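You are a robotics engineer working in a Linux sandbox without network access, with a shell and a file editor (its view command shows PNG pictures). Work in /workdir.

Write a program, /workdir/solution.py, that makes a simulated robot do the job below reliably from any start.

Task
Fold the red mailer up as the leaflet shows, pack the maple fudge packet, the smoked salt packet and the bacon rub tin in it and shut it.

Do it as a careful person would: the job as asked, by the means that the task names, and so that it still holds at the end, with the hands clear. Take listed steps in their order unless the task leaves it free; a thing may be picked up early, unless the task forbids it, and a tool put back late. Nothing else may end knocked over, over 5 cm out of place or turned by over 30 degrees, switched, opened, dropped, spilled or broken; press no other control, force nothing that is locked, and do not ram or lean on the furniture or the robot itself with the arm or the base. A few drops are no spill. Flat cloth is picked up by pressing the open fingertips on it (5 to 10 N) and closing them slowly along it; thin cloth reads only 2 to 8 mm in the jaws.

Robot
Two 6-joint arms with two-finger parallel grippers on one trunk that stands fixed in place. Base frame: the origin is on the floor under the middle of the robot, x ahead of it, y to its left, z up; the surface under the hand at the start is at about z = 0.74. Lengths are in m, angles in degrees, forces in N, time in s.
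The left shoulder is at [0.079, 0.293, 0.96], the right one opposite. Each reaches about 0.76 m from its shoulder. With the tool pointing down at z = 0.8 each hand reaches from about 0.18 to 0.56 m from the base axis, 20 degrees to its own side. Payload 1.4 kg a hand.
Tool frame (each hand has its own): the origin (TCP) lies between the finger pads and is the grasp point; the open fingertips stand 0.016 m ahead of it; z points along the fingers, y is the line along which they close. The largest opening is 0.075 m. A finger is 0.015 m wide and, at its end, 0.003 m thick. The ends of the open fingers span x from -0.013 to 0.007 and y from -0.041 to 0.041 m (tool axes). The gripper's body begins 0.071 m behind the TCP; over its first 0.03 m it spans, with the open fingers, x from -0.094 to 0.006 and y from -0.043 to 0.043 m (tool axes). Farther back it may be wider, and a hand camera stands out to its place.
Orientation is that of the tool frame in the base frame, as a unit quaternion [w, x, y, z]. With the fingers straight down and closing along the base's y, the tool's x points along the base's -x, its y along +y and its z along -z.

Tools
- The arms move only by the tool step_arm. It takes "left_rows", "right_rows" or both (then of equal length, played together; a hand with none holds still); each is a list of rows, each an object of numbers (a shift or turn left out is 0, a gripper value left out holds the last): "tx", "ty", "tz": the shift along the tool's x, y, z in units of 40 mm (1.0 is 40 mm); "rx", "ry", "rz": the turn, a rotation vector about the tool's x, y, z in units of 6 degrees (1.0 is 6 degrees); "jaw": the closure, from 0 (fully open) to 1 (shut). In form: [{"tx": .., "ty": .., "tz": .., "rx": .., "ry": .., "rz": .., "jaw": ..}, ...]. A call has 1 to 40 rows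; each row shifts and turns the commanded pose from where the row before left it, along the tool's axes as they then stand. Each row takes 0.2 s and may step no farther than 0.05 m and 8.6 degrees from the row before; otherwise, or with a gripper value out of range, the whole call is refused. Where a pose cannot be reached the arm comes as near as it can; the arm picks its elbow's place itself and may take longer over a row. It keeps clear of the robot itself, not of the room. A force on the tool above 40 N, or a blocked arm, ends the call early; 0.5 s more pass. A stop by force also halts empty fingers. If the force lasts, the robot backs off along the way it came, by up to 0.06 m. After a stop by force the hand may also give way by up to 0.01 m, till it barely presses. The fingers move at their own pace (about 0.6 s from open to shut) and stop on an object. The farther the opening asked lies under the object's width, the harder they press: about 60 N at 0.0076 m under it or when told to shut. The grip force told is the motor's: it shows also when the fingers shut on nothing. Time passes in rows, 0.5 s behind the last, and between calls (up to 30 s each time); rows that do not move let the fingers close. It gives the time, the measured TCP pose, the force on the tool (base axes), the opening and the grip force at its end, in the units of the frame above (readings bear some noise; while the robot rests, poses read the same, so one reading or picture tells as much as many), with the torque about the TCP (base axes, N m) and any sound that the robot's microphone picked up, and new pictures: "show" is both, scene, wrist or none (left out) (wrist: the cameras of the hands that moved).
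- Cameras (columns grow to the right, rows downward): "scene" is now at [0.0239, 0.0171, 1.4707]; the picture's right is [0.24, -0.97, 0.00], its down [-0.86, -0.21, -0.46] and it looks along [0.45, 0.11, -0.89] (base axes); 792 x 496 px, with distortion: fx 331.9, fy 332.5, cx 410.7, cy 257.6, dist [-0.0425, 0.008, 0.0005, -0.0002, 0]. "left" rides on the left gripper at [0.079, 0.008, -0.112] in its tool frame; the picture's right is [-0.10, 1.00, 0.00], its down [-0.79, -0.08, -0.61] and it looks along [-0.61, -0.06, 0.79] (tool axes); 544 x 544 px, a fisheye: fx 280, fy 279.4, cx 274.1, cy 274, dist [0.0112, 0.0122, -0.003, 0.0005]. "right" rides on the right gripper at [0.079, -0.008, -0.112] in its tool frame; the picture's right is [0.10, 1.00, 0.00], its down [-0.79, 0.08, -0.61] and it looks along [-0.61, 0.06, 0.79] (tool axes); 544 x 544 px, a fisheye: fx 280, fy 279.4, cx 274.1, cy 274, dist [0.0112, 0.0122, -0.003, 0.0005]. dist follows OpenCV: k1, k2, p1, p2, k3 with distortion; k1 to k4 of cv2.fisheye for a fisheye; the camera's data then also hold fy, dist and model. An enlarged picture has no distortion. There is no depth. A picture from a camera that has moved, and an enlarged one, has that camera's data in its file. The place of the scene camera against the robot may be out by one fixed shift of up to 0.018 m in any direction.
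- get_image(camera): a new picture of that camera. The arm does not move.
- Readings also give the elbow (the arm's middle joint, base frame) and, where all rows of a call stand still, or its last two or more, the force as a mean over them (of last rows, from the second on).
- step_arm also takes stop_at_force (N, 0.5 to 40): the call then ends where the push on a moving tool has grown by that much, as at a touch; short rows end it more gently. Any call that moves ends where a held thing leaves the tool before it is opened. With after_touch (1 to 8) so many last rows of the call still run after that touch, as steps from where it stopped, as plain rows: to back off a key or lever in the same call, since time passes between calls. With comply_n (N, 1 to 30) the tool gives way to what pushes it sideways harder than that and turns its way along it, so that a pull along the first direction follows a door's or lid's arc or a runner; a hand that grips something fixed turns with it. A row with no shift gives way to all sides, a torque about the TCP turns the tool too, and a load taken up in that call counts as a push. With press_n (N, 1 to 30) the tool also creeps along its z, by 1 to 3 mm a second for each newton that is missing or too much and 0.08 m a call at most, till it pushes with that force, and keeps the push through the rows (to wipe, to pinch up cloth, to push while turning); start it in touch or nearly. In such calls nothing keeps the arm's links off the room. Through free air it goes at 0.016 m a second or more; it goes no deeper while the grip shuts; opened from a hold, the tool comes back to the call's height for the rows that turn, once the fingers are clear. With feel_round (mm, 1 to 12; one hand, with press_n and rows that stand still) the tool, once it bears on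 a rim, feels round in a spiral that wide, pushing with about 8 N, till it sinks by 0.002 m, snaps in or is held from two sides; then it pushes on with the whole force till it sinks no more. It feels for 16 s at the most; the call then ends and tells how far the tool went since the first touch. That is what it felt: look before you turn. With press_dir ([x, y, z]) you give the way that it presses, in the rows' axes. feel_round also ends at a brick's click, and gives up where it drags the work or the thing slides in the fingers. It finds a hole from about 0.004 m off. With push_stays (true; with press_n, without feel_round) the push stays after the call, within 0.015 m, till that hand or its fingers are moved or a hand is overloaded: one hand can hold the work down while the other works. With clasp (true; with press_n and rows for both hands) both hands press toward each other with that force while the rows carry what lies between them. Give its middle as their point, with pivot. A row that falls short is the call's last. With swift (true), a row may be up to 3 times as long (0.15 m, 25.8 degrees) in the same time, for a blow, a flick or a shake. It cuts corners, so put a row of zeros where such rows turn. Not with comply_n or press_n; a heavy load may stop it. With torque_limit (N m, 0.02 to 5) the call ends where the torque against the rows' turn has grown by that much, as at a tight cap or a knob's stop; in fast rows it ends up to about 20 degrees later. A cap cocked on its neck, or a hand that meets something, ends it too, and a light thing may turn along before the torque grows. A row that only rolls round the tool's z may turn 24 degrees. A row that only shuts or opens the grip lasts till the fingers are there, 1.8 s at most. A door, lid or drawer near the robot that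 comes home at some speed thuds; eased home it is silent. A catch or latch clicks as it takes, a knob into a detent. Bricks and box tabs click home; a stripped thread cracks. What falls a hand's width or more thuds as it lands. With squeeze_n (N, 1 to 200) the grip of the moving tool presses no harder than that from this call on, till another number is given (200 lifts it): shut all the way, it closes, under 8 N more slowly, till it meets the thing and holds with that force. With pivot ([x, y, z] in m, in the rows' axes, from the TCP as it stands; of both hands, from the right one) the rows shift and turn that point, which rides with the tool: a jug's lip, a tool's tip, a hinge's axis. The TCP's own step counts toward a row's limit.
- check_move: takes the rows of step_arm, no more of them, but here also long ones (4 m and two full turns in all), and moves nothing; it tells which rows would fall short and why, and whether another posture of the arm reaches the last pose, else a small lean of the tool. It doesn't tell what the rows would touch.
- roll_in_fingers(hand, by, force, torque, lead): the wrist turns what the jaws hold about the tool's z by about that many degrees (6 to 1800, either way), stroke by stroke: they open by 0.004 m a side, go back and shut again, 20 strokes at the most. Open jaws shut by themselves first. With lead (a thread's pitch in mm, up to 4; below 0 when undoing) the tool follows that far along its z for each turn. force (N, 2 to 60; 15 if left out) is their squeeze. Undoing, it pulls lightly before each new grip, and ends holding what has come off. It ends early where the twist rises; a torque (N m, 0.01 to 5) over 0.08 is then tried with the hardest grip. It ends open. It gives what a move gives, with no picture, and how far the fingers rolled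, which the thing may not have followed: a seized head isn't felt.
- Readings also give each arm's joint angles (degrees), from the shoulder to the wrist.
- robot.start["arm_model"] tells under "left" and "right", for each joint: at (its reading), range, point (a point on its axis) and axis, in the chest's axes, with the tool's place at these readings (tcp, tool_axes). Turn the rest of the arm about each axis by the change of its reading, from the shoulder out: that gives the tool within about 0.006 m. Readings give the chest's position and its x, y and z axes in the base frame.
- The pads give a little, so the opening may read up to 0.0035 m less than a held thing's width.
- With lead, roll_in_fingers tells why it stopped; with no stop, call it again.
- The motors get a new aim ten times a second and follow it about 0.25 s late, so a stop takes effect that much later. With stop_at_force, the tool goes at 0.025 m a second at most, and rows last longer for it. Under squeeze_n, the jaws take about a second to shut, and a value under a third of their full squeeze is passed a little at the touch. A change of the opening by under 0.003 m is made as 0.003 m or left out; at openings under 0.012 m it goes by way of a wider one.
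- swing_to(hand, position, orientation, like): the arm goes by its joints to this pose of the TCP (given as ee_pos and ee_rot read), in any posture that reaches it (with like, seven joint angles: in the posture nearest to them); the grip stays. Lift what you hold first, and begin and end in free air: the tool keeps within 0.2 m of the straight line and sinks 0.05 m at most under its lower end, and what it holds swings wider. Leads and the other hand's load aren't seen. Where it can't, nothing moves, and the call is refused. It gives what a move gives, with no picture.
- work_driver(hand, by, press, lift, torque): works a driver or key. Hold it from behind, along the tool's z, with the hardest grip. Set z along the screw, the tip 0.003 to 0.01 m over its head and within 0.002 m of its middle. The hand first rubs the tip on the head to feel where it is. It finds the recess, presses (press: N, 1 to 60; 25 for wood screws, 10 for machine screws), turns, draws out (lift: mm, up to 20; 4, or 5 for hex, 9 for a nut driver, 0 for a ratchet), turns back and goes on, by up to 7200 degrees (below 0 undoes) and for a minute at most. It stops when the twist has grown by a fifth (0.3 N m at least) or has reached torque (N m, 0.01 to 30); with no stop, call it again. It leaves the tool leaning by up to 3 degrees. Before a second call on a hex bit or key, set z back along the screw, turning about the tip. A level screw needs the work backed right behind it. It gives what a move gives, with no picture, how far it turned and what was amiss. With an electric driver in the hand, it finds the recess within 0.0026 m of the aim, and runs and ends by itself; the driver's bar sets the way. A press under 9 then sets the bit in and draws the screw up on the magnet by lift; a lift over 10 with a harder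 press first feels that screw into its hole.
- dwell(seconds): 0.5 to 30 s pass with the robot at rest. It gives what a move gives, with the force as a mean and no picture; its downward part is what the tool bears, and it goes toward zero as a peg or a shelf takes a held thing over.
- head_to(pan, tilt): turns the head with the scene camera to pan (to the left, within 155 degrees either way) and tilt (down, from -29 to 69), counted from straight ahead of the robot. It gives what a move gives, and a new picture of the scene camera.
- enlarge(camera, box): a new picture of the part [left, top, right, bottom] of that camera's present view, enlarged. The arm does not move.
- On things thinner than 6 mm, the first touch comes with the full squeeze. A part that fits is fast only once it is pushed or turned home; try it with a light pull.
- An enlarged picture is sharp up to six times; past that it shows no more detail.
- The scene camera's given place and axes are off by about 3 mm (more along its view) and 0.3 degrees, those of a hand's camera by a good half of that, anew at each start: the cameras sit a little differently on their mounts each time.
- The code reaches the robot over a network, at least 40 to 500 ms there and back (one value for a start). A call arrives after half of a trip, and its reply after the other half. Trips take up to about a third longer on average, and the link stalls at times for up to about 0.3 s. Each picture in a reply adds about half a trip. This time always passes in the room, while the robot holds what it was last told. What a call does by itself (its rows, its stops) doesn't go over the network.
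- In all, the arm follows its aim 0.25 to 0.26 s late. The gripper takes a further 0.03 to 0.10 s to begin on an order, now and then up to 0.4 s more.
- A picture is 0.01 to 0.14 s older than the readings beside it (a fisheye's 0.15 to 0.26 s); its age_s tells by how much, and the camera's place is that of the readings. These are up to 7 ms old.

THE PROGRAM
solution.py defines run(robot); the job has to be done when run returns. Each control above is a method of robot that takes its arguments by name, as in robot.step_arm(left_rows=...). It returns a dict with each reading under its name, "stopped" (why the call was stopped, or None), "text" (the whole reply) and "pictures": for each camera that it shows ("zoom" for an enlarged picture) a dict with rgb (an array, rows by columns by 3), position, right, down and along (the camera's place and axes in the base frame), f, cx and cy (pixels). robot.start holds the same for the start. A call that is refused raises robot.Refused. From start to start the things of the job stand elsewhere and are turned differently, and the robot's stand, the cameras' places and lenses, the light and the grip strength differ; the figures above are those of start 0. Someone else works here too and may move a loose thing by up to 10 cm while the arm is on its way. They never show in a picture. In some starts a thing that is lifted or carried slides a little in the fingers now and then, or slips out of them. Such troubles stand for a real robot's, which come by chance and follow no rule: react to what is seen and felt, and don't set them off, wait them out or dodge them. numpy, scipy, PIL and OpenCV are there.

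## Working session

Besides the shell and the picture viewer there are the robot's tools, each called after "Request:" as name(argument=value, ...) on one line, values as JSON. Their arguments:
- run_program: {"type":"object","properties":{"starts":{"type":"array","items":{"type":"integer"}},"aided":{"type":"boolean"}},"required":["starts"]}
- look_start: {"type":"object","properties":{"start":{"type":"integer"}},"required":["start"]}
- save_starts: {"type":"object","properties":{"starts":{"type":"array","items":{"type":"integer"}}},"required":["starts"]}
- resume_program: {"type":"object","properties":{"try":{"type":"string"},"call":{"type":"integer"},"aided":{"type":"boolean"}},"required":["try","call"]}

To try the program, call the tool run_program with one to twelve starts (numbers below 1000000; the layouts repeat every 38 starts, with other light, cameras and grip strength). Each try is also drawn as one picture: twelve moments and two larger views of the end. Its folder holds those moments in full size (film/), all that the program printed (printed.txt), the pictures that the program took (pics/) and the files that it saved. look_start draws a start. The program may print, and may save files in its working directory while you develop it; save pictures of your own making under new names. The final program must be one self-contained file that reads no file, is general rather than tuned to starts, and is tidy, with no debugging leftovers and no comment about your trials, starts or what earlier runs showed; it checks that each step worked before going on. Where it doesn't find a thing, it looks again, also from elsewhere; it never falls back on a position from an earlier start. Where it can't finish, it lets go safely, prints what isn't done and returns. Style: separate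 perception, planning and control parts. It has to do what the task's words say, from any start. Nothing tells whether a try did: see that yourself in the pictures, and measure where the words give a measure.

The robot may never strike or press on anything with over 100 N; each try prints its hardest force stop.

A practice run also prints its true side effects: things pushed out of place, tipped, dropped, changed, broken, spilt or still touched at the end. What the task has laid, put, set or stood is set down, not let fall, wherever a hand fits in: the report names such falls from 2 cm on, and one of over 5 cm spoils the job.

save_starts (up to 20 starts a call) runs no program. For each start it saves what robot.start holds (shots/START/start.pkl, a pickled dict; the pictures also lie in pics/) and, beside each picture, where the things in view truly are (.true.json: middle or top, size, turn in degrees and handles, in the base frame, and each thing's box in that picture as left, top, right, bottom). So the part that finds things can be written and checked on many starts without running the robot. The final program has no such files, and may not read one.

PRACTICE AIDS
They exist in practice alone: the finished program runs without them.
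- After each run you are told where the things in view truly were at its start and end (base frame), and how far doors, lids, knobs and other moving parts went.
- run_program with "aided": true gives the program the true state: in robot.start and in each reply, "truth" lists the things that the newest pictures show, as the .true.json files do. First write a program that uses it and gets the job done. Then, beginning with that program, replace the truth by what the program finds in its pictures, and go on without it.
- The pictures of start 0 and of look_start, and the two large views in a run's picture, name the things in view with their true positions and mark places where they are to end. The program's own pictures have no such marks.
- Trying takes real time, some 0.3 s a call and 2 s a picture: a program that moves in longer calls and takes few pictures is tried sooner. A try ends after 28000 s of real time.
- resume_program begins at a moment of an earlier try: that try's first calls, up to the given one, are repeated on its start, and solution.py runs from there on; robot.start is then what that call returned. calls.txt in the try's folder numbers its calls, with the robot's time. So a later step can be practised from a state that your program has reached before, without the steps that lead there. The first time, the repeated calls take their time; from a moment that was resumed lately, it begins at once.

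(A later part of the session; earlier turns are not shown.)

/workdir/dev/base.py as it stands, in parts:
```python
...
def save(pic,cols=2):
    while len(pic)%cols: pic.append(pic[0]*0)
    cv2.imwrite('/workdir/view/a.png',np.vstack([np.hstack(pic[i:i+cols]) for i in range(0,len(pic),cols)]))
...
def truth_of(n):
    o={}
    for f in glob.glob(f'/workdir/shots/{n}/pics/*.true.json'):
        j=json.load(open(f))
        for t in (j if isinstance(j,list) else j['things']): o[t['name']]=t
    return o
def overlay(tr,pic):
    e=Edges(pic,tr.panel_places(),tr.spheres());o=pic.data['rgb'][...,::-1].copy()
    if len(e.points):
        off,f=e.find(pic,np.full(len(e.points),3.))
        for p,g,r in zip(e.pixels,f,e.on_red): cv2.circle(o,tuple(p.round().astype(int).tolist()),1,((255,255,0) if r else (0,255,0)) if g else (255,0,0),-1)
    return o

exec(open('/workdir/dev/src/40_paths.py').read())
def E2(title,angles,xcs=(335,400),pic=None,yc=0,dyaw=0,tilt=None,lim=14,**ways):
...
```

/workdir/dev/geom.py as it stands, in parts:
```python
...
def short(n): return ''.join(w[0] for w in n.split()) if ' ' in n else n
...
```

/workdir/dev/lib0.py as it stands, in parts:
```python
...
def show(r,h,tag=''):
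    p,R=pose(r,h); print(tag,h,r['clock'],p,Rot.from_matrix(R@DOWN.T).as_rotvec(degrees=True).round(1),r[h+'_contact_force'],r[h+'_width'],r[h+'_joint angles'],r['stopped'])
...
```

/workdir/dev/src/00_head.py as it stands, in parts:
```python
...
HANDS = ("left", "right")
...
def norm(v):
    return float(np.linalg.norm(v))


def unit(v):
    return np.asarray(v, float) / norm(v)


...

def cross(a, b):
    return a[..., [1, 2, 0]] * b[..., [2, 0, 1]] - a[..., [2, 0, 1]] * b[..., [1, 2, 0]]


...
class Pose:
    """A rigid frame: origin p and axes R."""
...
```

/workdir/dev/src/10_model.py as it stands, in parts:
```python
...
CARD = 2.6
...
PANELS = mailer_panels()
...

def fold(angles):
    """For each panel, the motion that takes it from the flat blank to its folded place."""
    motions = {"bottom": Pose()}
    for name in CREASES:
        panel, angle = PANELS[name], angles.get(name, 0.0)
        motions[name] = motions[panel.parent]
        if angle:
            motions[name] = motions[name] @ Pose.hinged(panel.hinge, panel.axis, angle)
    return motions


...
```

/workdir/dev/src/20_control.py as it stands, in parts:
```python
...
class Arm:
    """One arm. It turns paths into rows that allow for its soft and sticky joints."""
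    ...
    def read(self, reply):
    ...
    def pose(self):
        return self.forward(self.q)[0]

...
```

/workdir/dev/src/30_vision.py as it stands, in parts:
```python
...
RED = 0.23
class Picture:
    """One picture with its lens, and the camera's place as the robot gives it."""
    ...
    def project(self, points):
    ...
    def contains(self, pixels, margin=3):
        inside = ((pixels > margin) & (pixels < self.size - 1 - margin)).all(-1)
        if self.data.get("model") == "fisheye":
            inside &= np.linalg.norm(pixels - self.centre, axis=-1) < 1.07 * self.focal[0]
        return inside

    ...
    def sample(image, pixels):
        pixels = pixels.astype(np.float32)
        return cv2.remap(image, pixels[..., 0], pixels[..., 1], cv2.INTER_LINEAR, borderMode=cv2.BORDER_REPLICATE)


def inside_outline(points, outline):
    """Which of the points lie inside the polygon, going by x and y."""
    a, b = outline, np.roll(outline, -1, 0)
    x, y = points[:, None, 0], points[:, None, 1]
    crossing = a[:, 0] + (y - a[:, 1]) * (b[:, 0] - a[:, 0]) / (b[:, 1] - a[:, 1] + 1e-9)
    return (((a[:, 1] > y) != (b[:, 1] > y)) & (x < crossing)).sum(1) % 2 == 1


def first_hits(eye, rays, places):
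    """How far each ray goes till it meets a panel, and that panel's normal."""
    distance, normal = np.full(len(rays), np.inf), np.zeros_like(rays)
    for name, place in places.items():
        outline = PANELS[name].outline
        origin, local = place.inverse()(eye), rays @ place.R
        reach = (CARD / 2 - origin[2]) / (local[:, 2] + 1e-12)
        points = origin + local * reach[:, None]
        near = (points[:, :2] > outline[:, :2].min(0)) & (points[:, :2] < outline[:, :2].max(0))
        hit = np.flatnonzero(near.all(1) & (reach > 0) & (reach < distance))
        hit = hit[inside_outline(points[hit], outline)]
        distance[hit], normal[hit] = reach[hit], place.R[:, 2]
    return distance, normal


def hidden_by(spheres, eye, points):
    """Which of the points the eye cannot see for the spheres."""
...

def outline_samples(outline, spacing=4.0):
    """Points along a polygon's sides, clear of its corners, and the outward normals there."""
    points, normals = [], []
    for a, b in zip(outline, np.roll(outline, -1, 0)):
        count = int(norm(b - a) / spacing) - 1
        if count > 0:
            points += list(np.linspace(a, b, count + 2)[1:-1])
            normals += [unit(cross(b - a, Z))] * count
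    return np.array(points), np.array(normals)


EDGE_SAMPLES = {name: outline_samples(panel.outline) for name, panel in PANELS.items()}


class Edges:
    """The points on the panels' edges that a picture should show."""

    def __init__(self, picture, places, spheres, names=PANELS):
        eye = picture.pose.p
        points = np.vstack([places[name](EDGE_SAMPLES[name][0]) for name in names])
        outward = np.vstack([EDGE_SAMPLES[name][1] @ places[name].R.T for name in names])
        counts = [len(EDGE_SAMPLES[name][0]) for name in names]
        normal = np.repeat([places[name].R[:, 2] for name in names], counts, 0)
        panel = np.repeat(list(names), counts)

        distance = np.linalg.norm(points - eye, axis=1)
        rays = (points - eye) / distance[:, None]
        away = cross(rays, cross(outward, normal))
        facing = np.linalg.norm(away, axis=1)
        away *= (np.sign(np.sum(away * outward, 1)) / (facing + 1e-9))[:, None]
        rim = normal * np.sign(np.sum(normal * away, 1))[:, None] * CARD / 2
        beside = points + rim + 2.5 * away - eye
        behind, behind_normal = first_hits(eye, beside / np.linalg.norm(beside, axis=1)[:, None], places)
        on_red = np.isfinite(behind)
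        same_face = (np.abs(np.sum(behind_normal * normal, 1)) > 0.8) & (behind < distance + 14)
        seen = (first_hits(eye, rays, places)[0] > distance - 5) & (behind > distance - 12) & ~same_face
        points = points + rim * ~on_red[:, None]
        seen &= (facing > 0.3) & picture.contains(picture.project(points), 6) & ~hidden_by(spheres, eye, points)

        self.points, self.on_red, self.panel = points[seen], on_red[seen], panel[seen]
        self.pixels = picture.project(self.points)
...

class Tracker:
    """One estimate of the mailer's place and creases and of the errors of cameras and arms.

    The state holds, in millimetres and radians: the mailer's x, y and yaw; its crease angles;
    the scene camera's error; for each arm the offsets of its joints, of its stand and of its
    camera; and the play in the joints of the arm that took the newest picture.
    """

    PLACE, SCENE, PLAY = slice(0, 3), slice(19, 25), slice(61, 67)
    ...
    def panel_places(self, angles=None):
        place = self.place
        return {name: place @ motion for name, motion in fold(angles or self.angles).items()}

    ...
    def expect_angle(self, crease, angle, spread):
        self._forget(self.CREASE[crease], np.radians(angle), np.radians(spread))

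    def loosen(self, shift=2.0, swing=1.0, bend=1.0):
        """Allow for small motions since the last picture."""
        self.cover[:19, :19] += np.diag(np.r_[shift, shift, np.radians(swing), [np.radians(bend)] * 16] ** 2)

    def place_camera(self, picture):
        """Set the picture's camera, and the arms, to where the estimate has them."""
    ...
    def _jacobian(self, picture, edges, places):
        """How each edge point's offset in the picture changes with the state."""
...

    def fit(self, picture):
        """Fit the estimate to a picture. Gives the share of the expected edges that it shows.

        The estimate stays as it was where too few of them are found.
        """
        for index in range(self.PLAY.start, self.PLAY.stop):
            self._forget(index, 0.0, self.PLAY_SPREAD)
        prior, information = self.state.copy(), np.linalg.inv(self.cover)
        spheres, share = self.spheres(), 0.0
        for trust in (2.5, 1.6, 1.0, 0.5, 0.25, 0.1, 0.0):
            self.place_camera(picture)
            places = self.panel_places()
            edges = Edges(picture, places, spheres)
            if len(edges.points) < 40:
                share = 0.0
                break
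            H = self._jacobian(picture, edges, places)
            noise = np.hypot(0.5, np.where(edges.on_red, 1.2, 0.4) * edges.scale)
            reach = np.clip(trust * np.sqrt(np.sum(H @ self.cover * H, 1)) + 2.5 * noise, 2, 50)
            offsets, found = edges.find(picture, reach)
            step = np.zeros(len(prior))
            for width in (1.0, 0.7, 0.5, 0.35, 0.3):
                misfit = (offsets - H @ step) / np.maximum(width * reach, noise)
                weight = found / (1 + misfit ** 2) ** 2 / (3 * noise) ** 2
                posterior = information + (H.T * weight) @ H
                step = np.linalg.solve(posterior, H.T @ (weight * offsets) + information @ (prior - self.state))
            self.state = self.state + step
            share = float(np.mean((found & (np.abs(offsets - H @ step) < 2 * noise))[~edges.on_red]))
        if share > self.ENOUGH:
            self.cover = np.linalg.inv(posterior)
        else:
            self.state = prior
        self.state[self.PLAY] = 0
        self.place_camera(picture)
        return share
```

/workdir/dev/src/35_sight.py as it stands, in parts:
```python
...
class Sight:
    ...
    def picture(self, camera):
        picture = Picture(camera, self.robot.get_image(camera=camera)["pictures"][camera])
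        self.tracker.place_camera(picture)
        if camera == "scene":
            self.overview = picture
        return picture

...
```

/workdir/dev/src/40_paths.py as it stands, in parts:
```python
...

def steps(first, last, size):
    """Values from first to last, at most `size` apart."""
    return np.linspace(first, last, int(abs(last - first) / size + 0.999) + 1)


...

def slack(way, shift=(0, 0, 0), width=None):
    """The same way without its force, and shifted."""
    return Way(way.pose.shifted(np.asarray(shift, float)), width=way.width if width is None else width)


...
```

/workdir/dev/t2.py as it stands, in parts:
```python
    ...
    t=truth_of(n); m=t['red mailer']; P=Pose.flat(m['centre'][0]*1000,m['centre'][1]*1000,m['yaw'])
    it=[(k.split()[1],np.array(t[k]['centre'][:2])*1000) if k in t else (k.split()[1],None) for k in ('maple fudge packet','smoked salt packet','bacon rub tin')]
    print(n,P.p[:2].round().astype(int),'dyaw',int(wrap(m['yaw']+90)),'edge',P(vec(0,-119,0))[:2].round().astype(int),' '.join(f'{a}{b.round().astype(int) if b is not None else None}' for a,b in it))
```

View /workdir/view/b.png

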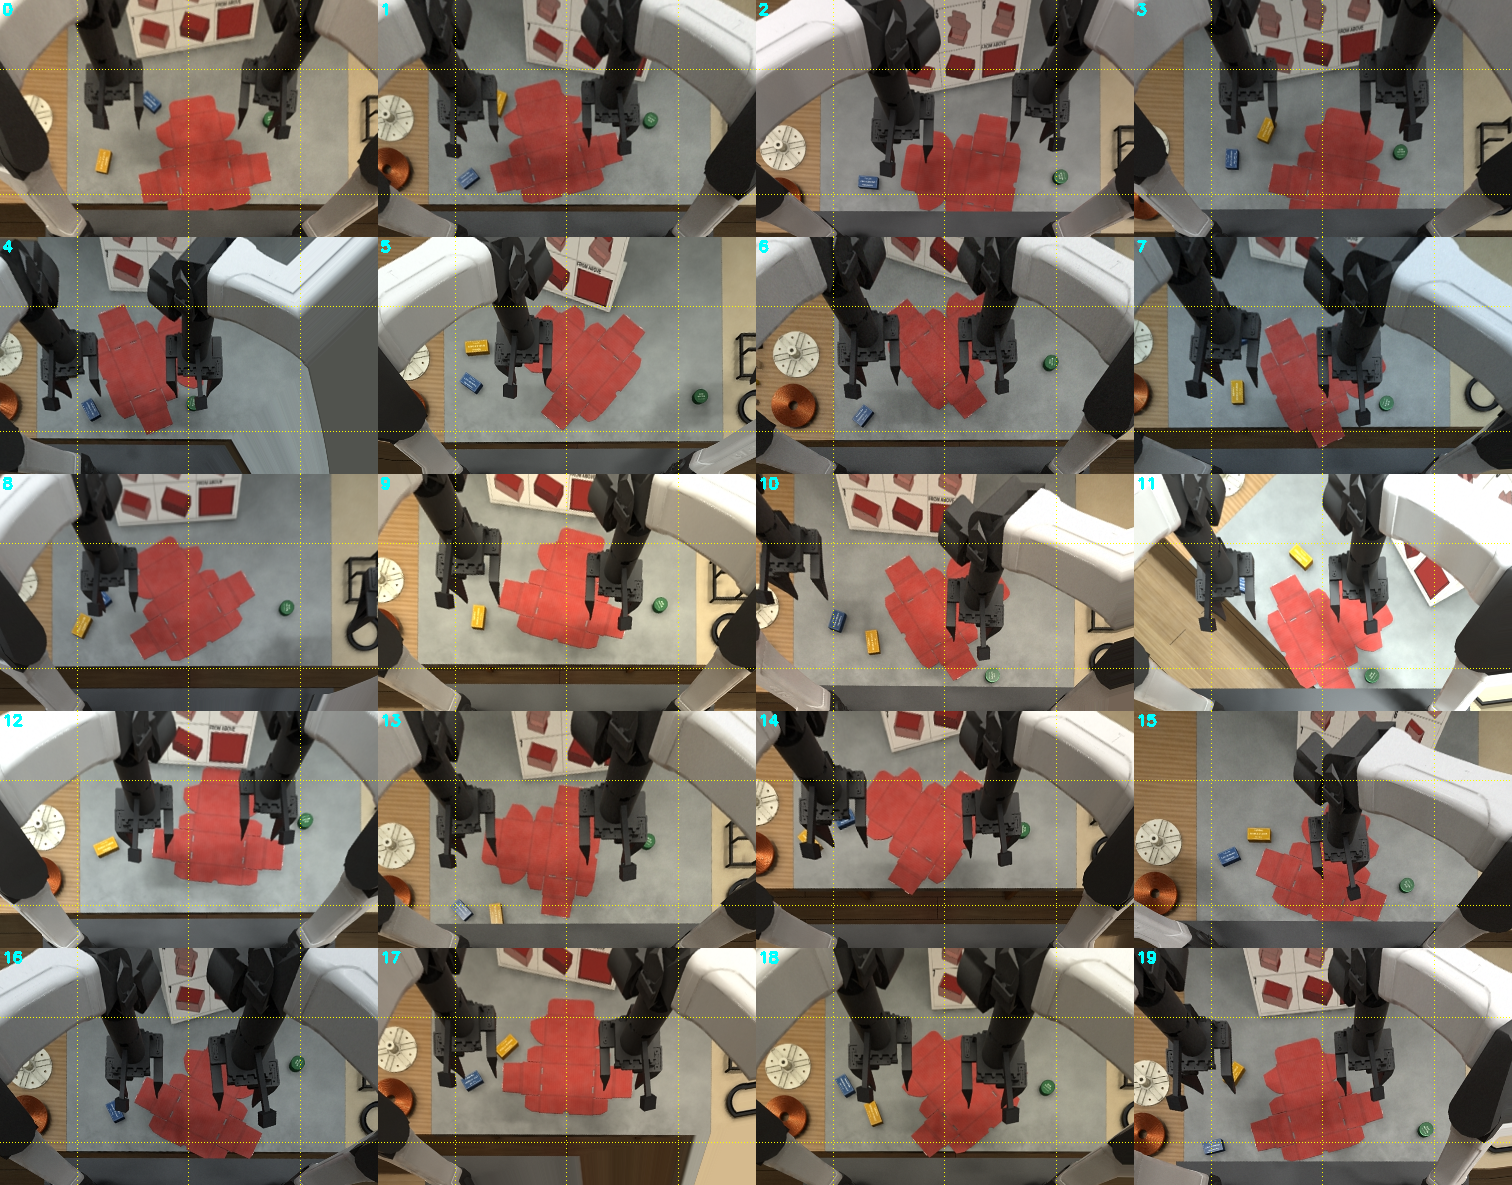

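View /workdir/view/a.png

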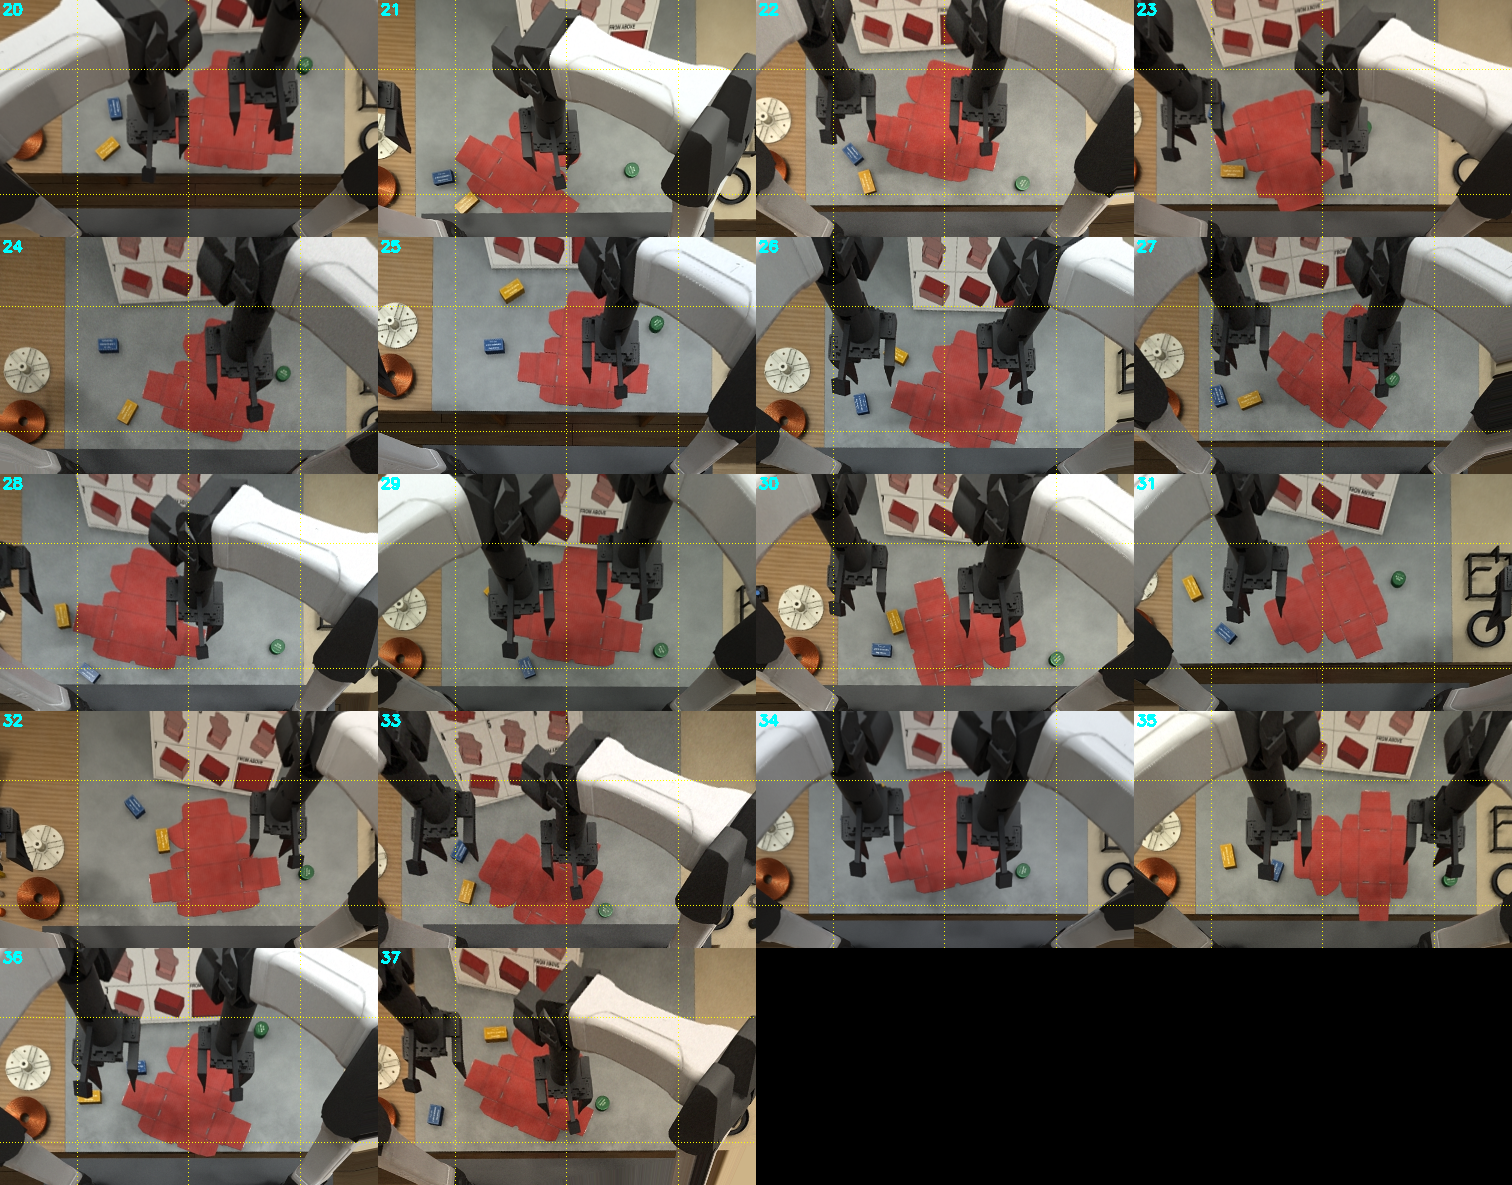

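```bash
cd /workdir; cat > dev/vd.py <<'E'
exec(open('/workdir/dev/base.py').read())
def load(f):
    o=pickle.load(open(f,'rb'));n=int(f.split('_start')[1].split('/')[0])%38
    st=pickle.load(open(f'/workdir/shots/{n}/start.pkl','rb'));arms={h:Arm(h,st) for h in HANDS}
    for h,a in arms.items():
        for k,v in o['state']['arms'][h].items(): setattr(a,k,Pose(*v) if isinstance(v,tuple) else v)
    tr=Tracker(arms);tr.state,tr.cover=o['state']['state'].copy(),o['state']['cover'].copy()
    p=Picture(o['camera'],o['data']);tr.place_camera(p)
    return tr,p,{k:t['now'] for k,t in o['truth'].items() if k in PANELS and 'now' in t}
E
for r in 036 038 042 046; do echo $r $(ls runs/${r}_start17/p*.pkl | wc -l); done; cat runs/036_start17/log.txt | cut -c1-170; du -sh runs; df -h . | tail -1
```

```text
036 31
038 15
042 13
046 56
   fit 71 left 0.66
[76 187s] pushed: fw=81 bw=144 l=15 lfe=-5 lbe=-14 rfe=-5 rbe=-14 | true [370, 0, 741] -108.0 0 est [383.   0.] -106.7  lerr[-0. -9. -6.] rerr[  3. -27.  23.]
[83 208s] done 72 88: fw=68? bw=89? l=7? lfe=-5 lbe=-15? rfe=-5? rbe=-15 rlw=7 | true [370, 0, 742] -108.0 0 est [383.   1.] -107.9  lerr[-0. -2.  3.]
=== checkpoint s_back call 83
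[89 219s] carried -1 -50 3: fw=89 bw=86 l=6 lfe=-5 lbe=-15 rfe=-5 rbe=-15? rlw=7? | true [400, 1, 743] -91.0 2 est [410.   0.] -90.0 
[91 221s] held: fw=89 bw=86 l=6 lfe=-5 lbe=-15 rfe=-5 rbe=-15? rlw=7? | true [398, 3, 742] -91.0 0 est [410.   0.] -90.0  lerr[-3. -3. -4.] rerr[-1. -2.  1.]
=== checkpoint s_square call 91
[95 230s] right back ear pushed from -16: fw=89 bw=86 l=6? lfe=-5 lbe=-15? rfe=-5 rbe=99 rlw=7 | true [398, 3, 741] -91.0 0 est [411.   3.] -90.3  lerr[-3. -3. -4.] rerr[
[99 237s] right back ear done: fw=89 bw=85 l=6? lfe=-5 lbe=-15 rfe=-5? rbe=56 rlw=7 | true [398, 3, 741] -91.0 0 est [411.   3.] -90.3  lerr[-3. -3. -4.] rerr[ 2.  3. -6.
[103 249s] right back ear pushed from 56: fw=88 bw=77 l=6 lfe=-5 lbe=-15? rfe=-5 rbe=164 rlw=7 | true [398, 3, 741] -91.0 0 est [412.   5.] -89.8  lerr[-3. -3. -4.] rerr[
[107 257s] right back ear done: fw=88 bw=77 l=6? lfe=-5 lbe=-15? rfe=-5 rbe=95 rlw=7 | true [398, 3, 741] -91.0 0 est [412.   5.] -89.8  lerr[-3. -3. -4.] rerr[-1.  8.  4
[111 266s] right front ear pushed from -5: fw=88 bw=77 l=6? lfe=-5 lbe=-15 rfe=172 rbe=95 rlw=7 | true [398, 4, 742] -91.0 0 est [410.   5.] -89.9  lerr[-4. -3. -4.] rerr
[115 273s] right front ear done: fw=88 bw=77 l=6? lfe=-5 lbe=-15 rfe=100 rbe=95? rlw=7 | true [398, 4, 741] -91.0 0 est [410.   5.] -89.9  lerr[-4. -3. -4.] rerr[-2.  3. 
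[121 284s] EST fw=67 bw=77 l=6 lfe=-4 lbe=-16 rfe=94 rbe=93 rlw=8: fw=86? bw=77? l=6? lfe=-5 lbe=-15? rfe=100? rbe=95? rlw=7 | true [397, 5, 741] -91.0 0 est [408.   5.] 
=== checkpoint s_ears_r call 121
[130 303s] left back ear pushed from -15: fw=88 bw=79 l=6? lfe=-5 lbe=106 rfe=100 rbe=95 rlw=7? | true [393, 5, 741] -91.0 0 est [405.   7.] -89.4  lerr[ 1. -1. -5.] rerr
[134 310s] left back ear done: fw=88 bw=79 l=6? lfe=-5? lbe=60 rfe=100 rbe=95 rlw=7? | true [393, 5, 741] -91.0 0 est [405.   7.] -89.4  lerr[-0.  2. -4.] rerr[ 0. -2. -3
[138 322s] left back ear pushed from 58: fw=88 bw=78 l=6 lfe=-5 lbe=165 rfe=100 rbe=95 rlw=7? | true [393, 5, 741] -91.0 0 est [406.   6.] -89.5  lerr[1. 4. 4.] rerr[ 1. 
[142 330s] left back ear done: fw=88 bw=77? l=6? lfe=-5 lbe=96 rfe=100 rbe=95 rlw=7? | true [393, 5, 741] -91.0 0 est [406.   6.] -89.5  lerr[1. 4. 3.] rerr[ 1. -2. -3.]
[146 339s] left front ear pushed from -3: fw=87 bw=78 l=6? lfe=164 lbe=96 rfe=100 rbe=95 rlw=7? | true [393, 5, 741] -91.0 0 est [403.   8.] -89.1  lerr[-0. -6. -0.] rerr
[150 346s] left front ear done: fw=87 bw=78? l=6? lfe=95 lbe=96 rfe=100 rbe=95 rlw=7? | true [393, 5, 741] -91.0 0 est [403.   8.] -89.1  lerr[1. 4. 3.] rerr[ 1. -1. -3.]
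[153 349s] EST fw=89 bw=77 l=6 lfe=96 lbe=95 rfe=100 rbe=95 rlw=6: fw=87 bw=78 l=6 lfe=95 lbe=96 rfe=100 rbe=95 rlw=7 | true [393, 5, 741] -91.0 0 est [403.   7.] -90.5  
=== checkpoint s_ears_l call 153
[154 349s] end: fw=87 bw=78 l=6 lfe=95 lbe=96 rfe=100 rbe=95 rlw=7 | true [393, 5, 741] -91.0 0 est [403.   7.] -90.5  rerr[ 1. -1. -3.]
1.5G	runs
/dev/vda        252G  3.0G   79G   4% /
```

```bash
cd /workdir; python - <<'E'
import cv2,glob,numpy as np
fs=sorted(glob.glob('runs/036_start17/pics/*zoom.png'))
ims=[cv2.imread(f) for f in (fs[3],fs[len(fs)//2],fs[-4],fs[-1])]
cv2.imwrite('view/a.png',np.vstack([np.hstack(ims[:2]),np.hstack(ims[2:])]))
E
```

```text
(no output)
```

View /workdir/view/a.png

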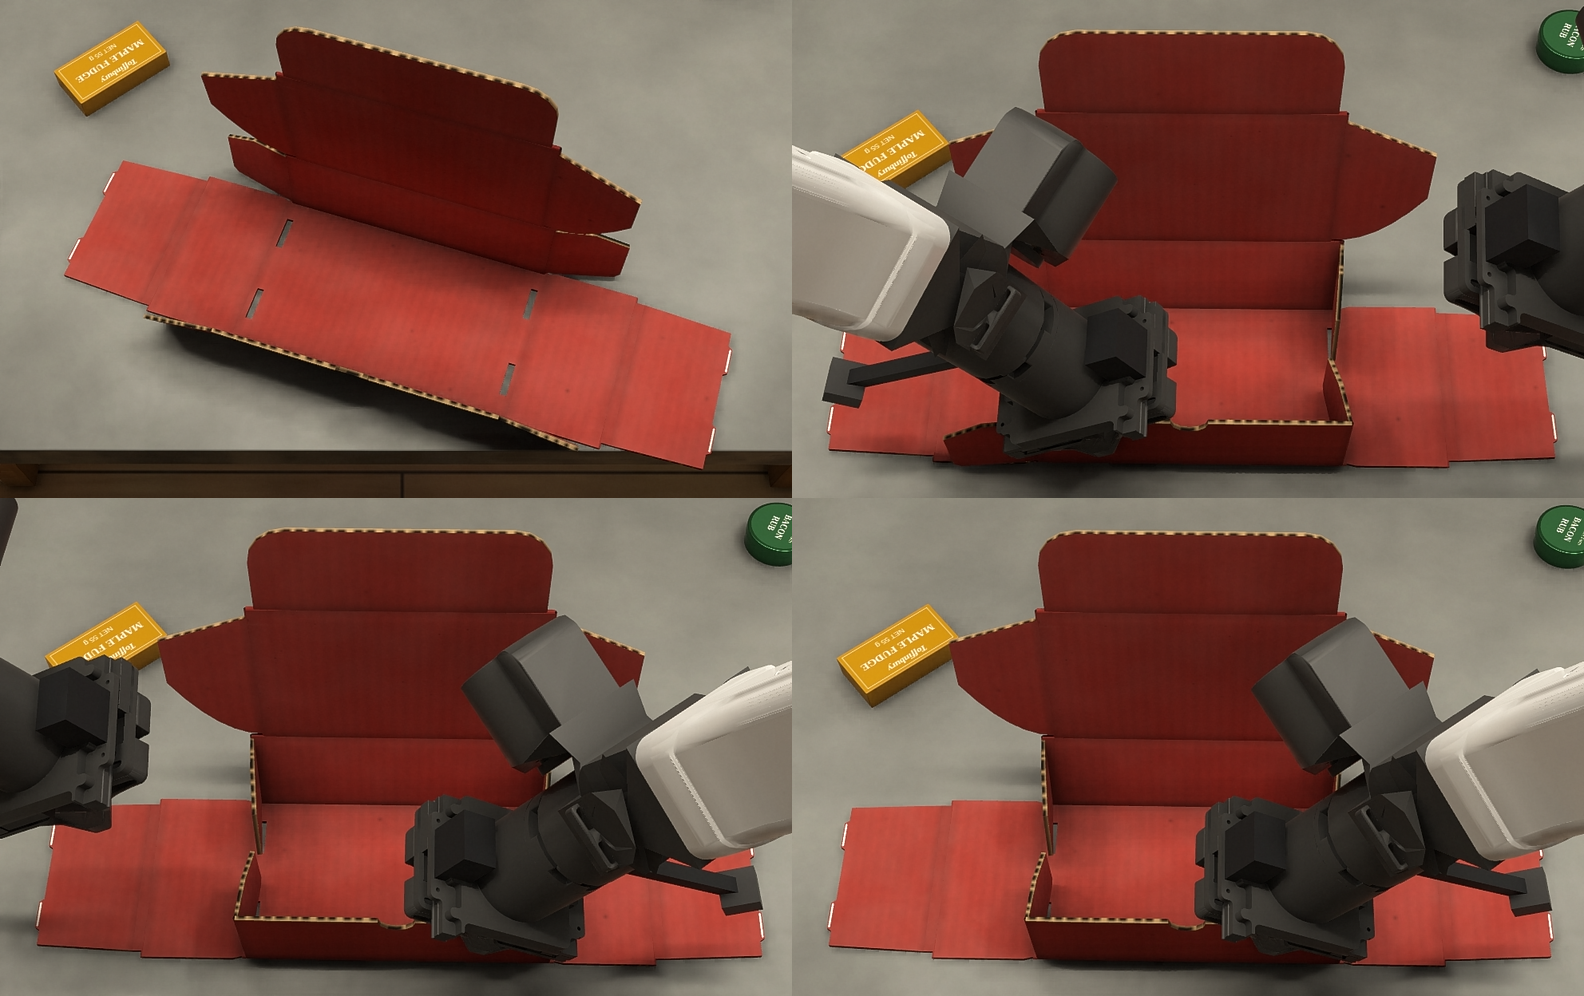

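```bash
cd /workdir/dev; python - <<'E'
p='src/30_vision.py';s=open(p).read()
a=s.index('def outline_samples');b=s.index('class Tracker')
new='''def outline_samples(outline, spacing=4.0):
    """Points along a panel's sides, the outward normals there, and which of them show the flutes' ends."""
    points, normals = [], []
    for a, b in zip(outline, np.roll(outline, -1, 0)):
        count = int(norm(b - a) / spacing) - 1
        if count > 0:
            points += list(np.linspace(a, b, count + 2)[1:-1])
            normals += [unit(cross(b - a, Z))] * count
    points, normals = np.array(points), np.array(normals)
    joined = np.any([inside_outline(points + 0.7 * normals, panel.outline) for panel in PANELS.values()], 0)
    return points, normals, ~joined & (np.abs(normals[:, 1]) > 0.7)


EDGE_SAMPLES = {name: outline_samples(panel.outline) for name, panel in PANELS.items()}


class Edges:
    """The points on the panels' edges that a picture should show.

    Each is either on the border of the red, or on a stripe of cut flutes that lies before red,
    or on a mere step in the shade between two red faces.
    """

    def __init__(self, picture, places, spheres, names=PANELS):
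        eye = picture.pose.p
        points = np.vstack([places[name](EDGE_SAMPLES[name][0]) for name in names])
        outward = np.vstack([EDGE_SAMPLES[name][1] @ places[name].R.T for name in names])
        fluted = np.concatenate([EDGE_SAMPLES[name][2] for name in names])
        counts = [len(EDGE_SAMPLES[name][0]) for name in names]
        normal = np.repeat([places[name].R[:, 2] for name in names], counts, 0)
        panel = np.repeat(list(names), counts)

        distance = np.linalg.norm(points - eye, axis=1)
        rays = (points - eye) / distance[:, None]
        away = cross(rays, cross(outward, normal))
        facing = np.linalg.norm(away, axis=1)
        away *= (np.sign(np.sum(away * outward, 1)) / (facing + 1e-9))[:, None]
        rim = normal * np.sign(np.sum(normal * away, 1))[:, None] * CARD / 2
        behind, behind_normal = first_hits(eye, points + rim + 2.5 * away, places)
        on_red = np.isfinite(behind)
        fluted &= np.sum(outward * rays, 1) < -0.35
        edge_on = np.abs(np.sum(normal * rays, 1)) < 0.07
        same_face = (np.abs(np.sum(behind_normal * normal, 1)) > 0.8) & (behind < distance + 14)
        seen = (first_hits(eye, points, places)[0] > distance - 5) | edge_on
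        seen &= (behind > distance - 12) & ~same_face & (facing > 0.3)
        points = points + rim * (~on_red * np.where(fluted, -1, 1))[:, None]
        seen &= picture.contains(picture.project(points), 6) & ~hidden_by(spheres, eye, points)

        self.points, self.panel = points[seen], panel[seen]
        self.border, self.stripe = ~on_red[seen], (on_red & fluted)[seen]
        self.distinct = self.border | self.stripe
        self.pixels = picture.project(self.points)
        slopes = np.stack([picture.project(self.points + 0.05 * axis) - self.pixels for axis in (X, Y, Z)], 2) / 0.05
        along = np.einsum("nij,nj->ni", slopes, cross(outward, normal)[seen])
        across = along[:, ::-1] * [1, -1] / (np.linalg.norm(along, axis=1)[:, None] + 1e-12)
        self.across = across * np.sign(np.einsum("ni,nij,nj->n", across, slopes, away[seen]))[:, None]
        self.gradient = np.einsum("ni,nij->nj", self.across, slopes)
        self.scale = np.linalg.norm(self.gradient, axis=1)
        self.noise = np.hypot(0.5, np.select([self.border, self.stripe], [0.4, 0.6], 1.2) * self.scale)

    def responses(self, picture, offsets):
        """How well an edge of the expected kind shows at these offsets across each point's edge."""
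        pixels = self.pixels[:, None] + offsets[:, None] * self.across[:, None]

        def on_both_sides(image, gap):
            step = (gap * self.across)[:, None]
            return picture.sample(image, pixels - step), picture.sample(image, pixels + step)

        gap = np.where(self.stripe, 2 + CARD / 2 * self.scale, 3)[:, None]
        inner, outer = on_both_sides(picture.redness, gap)
        border = np.subtract(*on_both_sides(picture.redness, 1)) * (outer <= RED) / 0.15
        stripe = (np.minimum(inner, outer) - picture.sample(picture.redness, pixels)) * (outer > RED) / 0.18
        step = np.abs(np.subtract(*on_both_sides(picture.shade, 1))) * (outer > RED) / 0.15
        response = np.select([self.border[:, None], self.stripe[:, None]], [border, stripe], step)
        return response * (inner > RED) * picture.contains(pixels)

    def find(self, picture, reach):
        """For each point the offset of the best edge within its reach, and whether there is one."""
        offsets = np.arange(-int(reach.max()) - 1, int(reach.max()) + 1.1, 0.5)
        response = self.responses(picture, offsets)
        peak = np.zeros_like(response, bool)
        peak[:, 1:-1] = (response[:, 1:-1] >= response[:, :-2]) & (response[:, 1:-1] > response[:, 2:])
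        nearness = np.exp(-0.5 * (offsets / reach[:, None]) ** 2) * (np.abs(offsets) <= reach[:, None])
        score = np.sqrt(np.clip(response, 0, 2)) * nearness * (peak & (response > 0.35))
        rows, best = np.arange(len(score)), np.clip(score.argmax(1), 1, len(offsets) - 2)
        before, at, after = (response[rows, best + i] for i in (-1, 0, 1))
        fraction = np.clip(0.5 * (before - after) / np.minimum(before - 2 * at + after, -1e-6), -1, 1)
        return offsets[best] + 0.5 * fraction, score.max(1) > 0

    def support(self, picture, leeway=3.5):
        """The evidence for these edges: those found within some millimetres count for, the others against."""
        if not len(self.points):
            return 0.0
        reach = 1 + leeway * self.scale
        offsets, found = self.find(picture, reach)
        return float(np.sum((found * (1.7 - 0.7 * (offsets / reach) ** 2) - 0.7) * np.where(self.distinct, 1, 0.3)))


'''
s=s[:a]+new+s[b:]
s=s.replace('''def first_hits(eye, rays, places):
    """How far each ray goes till it meets a panel, and that panel's normal."""
''','''def first_hits(eye, targets, places):
    """How far the eye sees toward each target till it meets a panel, and that panel's normal."""
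    rays = (targets - eye) / np.linalg.norm(targets - eye, axis=1)[:, None]
''')
s=s.replace('''    def fit(self, picture):
        """Fit the estimate to a picture. Gives the share of the expected edges that it shows.
''','''    def scan(self, picture, crease, span, spread):
        """Try a crease's angles over a span; take the one that the picture supports, if any does."""
        angles, spheres = self.angles, self.spheres()
        self.place_camera(picture)
        tries = steps(*span, 4)
        support = [Edges(picture, self.panel_places({**angles, crease: angle}), spheres).support(picture)
                   for angle in tries]
        doubt = 2.5 * np.log1p(((tries - angles[crease]) / spread) ** 2)
        self.expect_angle(crease, tries[np.argmax(support - doubt)], 4)

    def fit(self, picture, names=PANELS):
        """Fit the estimate to some panels in a picture. Gives the share of their edges that it shows.
''')
s=s.replace('''edges = Edges(picture, places, spheres)
            if len(edges.points) < 40:''','''edges = Edges(picture, places, spheres, names)
            if edges.distinct.sum() < 30:''')
s=s.replace('''            H = self._jacobian(picture, edges, places)
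            noise = np.hypot(0.5, np.where(edges.on_red, 1.2, 0.4) * edges.scale)
''','''            H, noise = self._jacobian(picture, edges, places), edges.noise
''')
s=s.replace("[~edges.on_red]))","[edges.distinct]))")
open(p,'w').write(s)
p='src/40_paths.py';s=open(p).read()
a=s.index('def steps(');b=s.index('def slack(')
blk=s[a:b];s=s[:a]+s[b:];open(p,'w').write(s)
p='src/00_head.py';s=open(p).read()
s=s.replace('def cross(a, b):',blk+'def cross(a, b):');open(p,'w').write(s)
p='src/10_model.py';s=open(p).read()
s=s.replace('''def fold(angles):''','''def hangs_on(name, creases):
    """Whether one of these creases carries the panel."""
    return name is not None and (name in creases or hangs_on(PANELS[name].parent, creases))


def fold(angles):''');open(p,'w').write(s)
p='base.py';s=open(p).read()
s=s.replace("zip(e.pixels,f,e.on_red)","zip(e.pixels,f,~e.border)");open(p,'w').write(s)
E
cat > v1.py <<'E'
exec(open('/workdir/dev/vd.py').read())
import sys,time
# wide scans from wrong starting values
def test(f,creases,wrong):
    tr,p,T=load(f)
    for n,v in T.items(): tr.expect_angle(n,v,2)
    for c,w in zip(creases,wrong): tr.expect_angle(c,w,8)
    tr.loosen();t=time.time()
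    s0=tr.fit(p,[n for n in PANELS if not hangs_on(n,creases)])
    for c in creases: tr.scan(p,c,(-20,130),8)
    sc=[tr.angles[c] for c in creases];s1=tr.fit(p)
    print(f[-22:],p.camera,f'{s0:.2f} {s1:.2f}',' '.join(f'{short(c)} true {T.get(c,-99):.0f} scan {a:.0f} fit {tr.angles[c]:.0f} |' for c,a in zip(creases,sc)),f'{time.time()-t:.1f}s')
    return overlay(tr,p)
if __name__=='__main__':
  R='/workdir/runs/036_start17/p%03d.pkl';ims=[]
  ims.append(test(R%82,['front wall','back wall'],[88,45]))
  ims.append(test(R%99,['right back ear'],[95]))
  ims.append(test(R%120,['right back ear','right front ear'],[0,0]))
  ims.append(test(R%153,['left back ear','left front ear'],[40,40]))
  test(R%115,['right front ear'],[0]);test(R%134,['left back ear'],[0]);test(R%142,['left back ear'],[0]);test(R%150,['left front ear'],[0])
  for k in (93,101,109,128,136,144):
    tr,p,T=load(R%k); c={93:'right back ear',101:'right back ear',109:'right front ear',128:'left back ear',136:'left back ear',144:'left front ear'}[k];test(R%k,[c],[T[c]+45])
  save(ims)
E
ls ../runs/036_start17/*.pkl | xargs -n1 basename | tr '\n' ' '; OMP_NUM_THREADS=1 python v1.py
```

```text
c_s_back.pkl c_s_ears_l.pkl c_s_ears_r.pkl c_s_square.pkl p071.pkl p076.pkl p082.pkl p083.pkl p085.pkl p089.pkl p091.pkl p093.pkl p095.pkl p099.pkl p101.pkl p103.pkl p107.pkl p109.pkl p111.pkl p115.pkl p120.pkl p121.pkl p123.pkl p128.pkl p130.pkl p134.pkl p136.pkl p138.pkl p142.pkl p144.pkl p146.pkl p150.pkl p152.pkl p153.pkl p154.pkl s/036_start17/p082.pkl scene 0.80 0.81 fw true 68 scan 67 fit 68 | bw true 89 scan 91 fit 89 | 0.9s
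s/036_start17/p099.pkl scene 0.88 0.92 rbe true 56 scan 55 fit 56 | 0.5s
s/036_start17/p120.pkl scene 0.96 0.96 rbe true 95 scan 91 fit 95 | rfe true 100 scan 98 fit 99 | 1.0s
s/036_start17/p153.pkl scene 0.98 0.98 lbe true 96 scan 94 fit 96 | lfe true 95 scan 94 fit 96 | 0.8s
s/036_start17/p115.pkl scene 0.96 0.96 rfe true 100 scan 98 fit 100 | 0.5s
s/036_start17/p134.pkl scene 0.96 0.96 lbe true 60 scan 59 fit 61 | 0.5s
s/036_start17/p142.pkl scene 0.95 0.96 lbe true 96 scan 94 fit 96 | 0.5s
s/036_start17/p150.pkl scene 0.97 0.98 lfe true 95 scan 94 fit 95 | 0.5s
s/036_start17/p093.pkl right 0.82 0.85 rbe true -15 scan -16 fit -12 | 0.6s
s/036_start17/p101.pkl right 0.88 0.86 rbe true 56 scan 98 fit 98 | 0.5s
s/036_start17/p109.pkl right 0.93 0.91 rfe true -5 scan -4 fit -4 | 0.6s
s/036_start17/p128.pkl left 0.81 0.89 lbe true -15 scan -12 fit -15 | 0.6s
s/036_start17/p136.pkl left 0.86 0.88 lbe true 60 scan 106 fit 106 | 0.6s
s/036_start17/p144.pkl left 0.69 0.70 lfe true -5 scan -0 fit -2 | 0.5s
```

```bash
cd /workdir/dev; cat > c1.py <<'E'
exec(open('/workdir/dev/base.py').read())
NAMES=('maple fudge packet','smoked salt packet','bacon rub tin');rows={n:[] for n in NAMES+('table','red')};crops=[]
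for n in range(38):
    s=pickle.load(open(f'/workdir/shots/{n}/start.pkl','rb'));t=truth_of(n)
    if n==0: print({k:t[k] for k in NAMES})
    for cam in ('scene','left','right'):
        p=Picture(cam,s['pictures'][cam]);j=json.load(open(glob.glob(f'/workdir/shots/{n}/pics/*{cam}.true.json')[0]));j=j if isinstance(j,list) else j['things']
        for th in j:
            if th['name'] in NAMES:
                l,u,r,b=[int(v) for v in th['box']];c=p.data['rgb'][max(u-6,0):b+6,max(l-6,0):r+6]
                if c.size and r-l>12: crops.append((NAMES.index(th['name']),cam!='scene',cv2.resize(c,(48,48),interpolation=cv2.INTER_AREA)[...,::-1]))
crops.sort(key=lambda c:c[:2]);print(len(crops));save([c[2] for c in crops],26)
print([tuple(truth_of(n)[k]['size']) for k in NAMES for n in (0,5,20)])
E
OMP_NUM_THREADS=1 python c1.py
```

```text
{'maple fudge packet': {'name': 'maple fudge packet', 'centre': [0.357, 0.304, 0.749], 'size': [0.078, 0.04, 0.018], 'yaw': 168.0, 'tilt': 0, 'foot_top_z': [0.74, 0.758], 'box': [346, 127, 408, 201]}, 'smoked salt packet': {'name': 'smoked salt packet', 'centre': [0.566, 0.141, 0.749], 'size': [0.066, 0.04, 0.018], 'yaw': 49.0, 'tilt': 0, 'foot_top_z': [0.74, 0.758], 'box': [230, 287, 280, 328]}, 'bacon rub tin': {'name': 'bacon rub tin', 'centre': [0.506, -0.276, 0.749], 'size': [0.049, 0.049, 0.018], 'yaw': 109.0, 'tilt': 0, 'foot_top_z': [0.74, 0.758], 'box': [23, 279, 47, 305]}}Traceback (most recent call last):
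  File "/workdir/dev/c1.py", line 10, in <module>
    l,u,r,b=[int(v) for v in th['box']];c=p.data['rgb'][max(u-6,0):b+6,max(l-6,0):r+6]
                             ~~^^^^^^^
KeyError: 'box'
```

View /workdir/view/a.png

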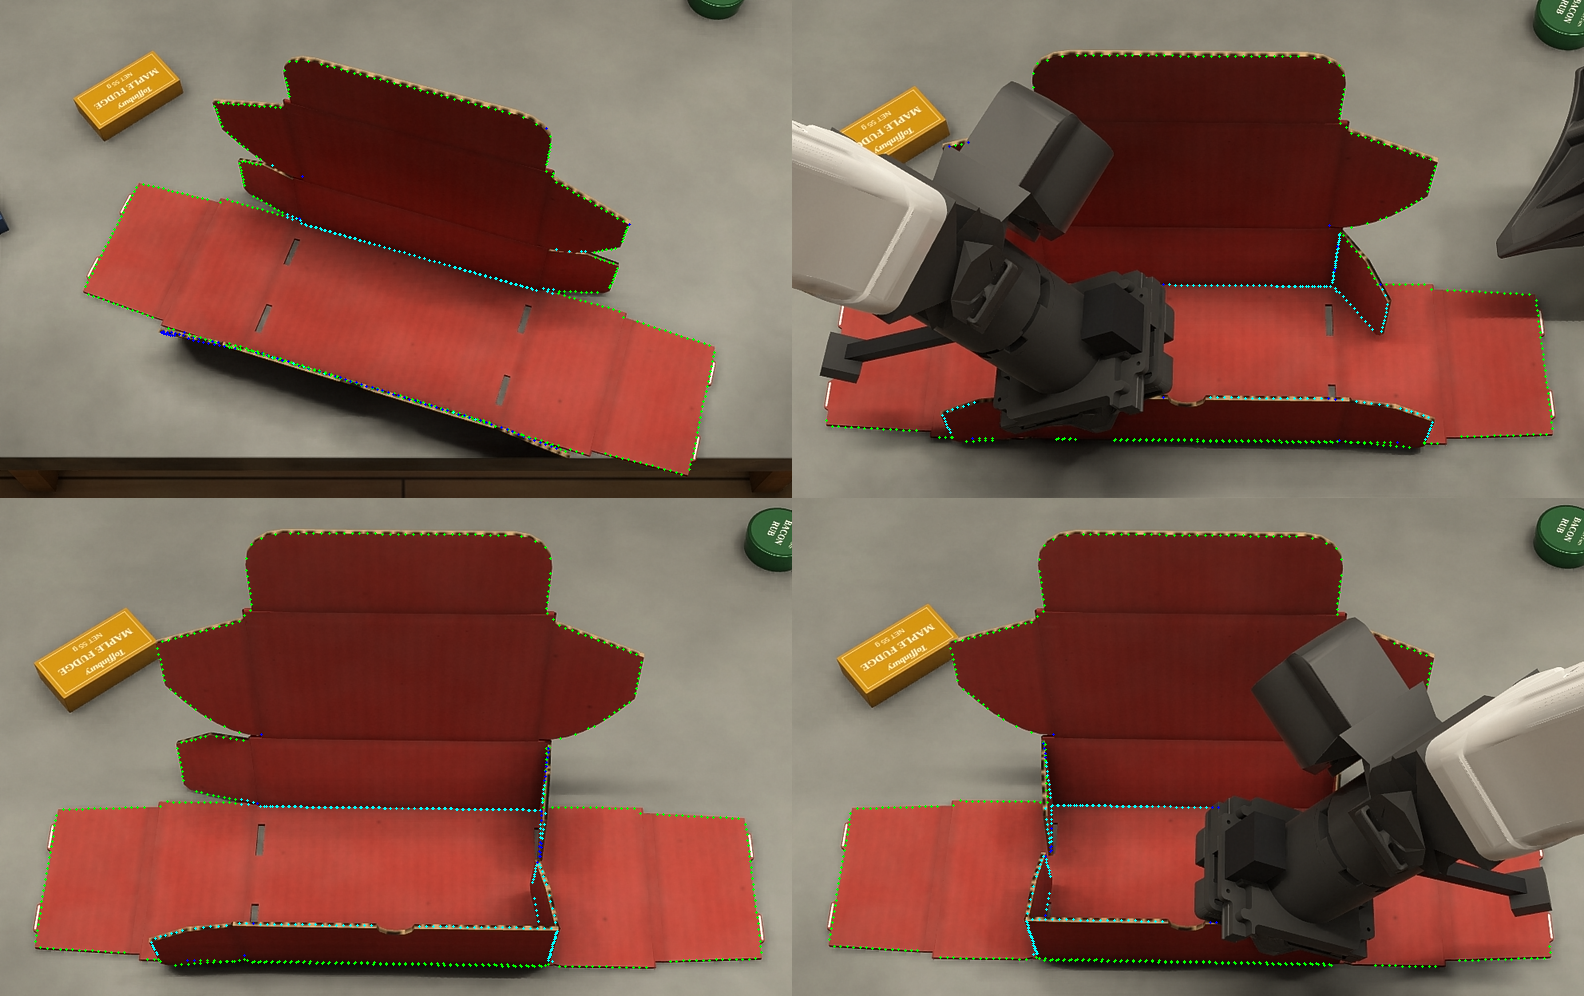

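```bash
cd /workdir/dev; sed -i "s/if th\['name'\] in NAMES:/if th['name'] in NAMES and 'box' in th:/" c1.py; OMP_NUM_THREADS=1 python c1.py | tail -2
```

```text
299
[(0.078, 0.04, 0.018), (0.078, 0.04, 0.018), (0.078, 0.04, 0.018), (0.066, 0.04, 0.018), (0.066, 0.04, 0.018), (0.066, 0.04, 0.018), (0.049, 0.049, 0.018), (0.049, 0.049, 0.018), (0.049, 0.049, 0.018)]
```

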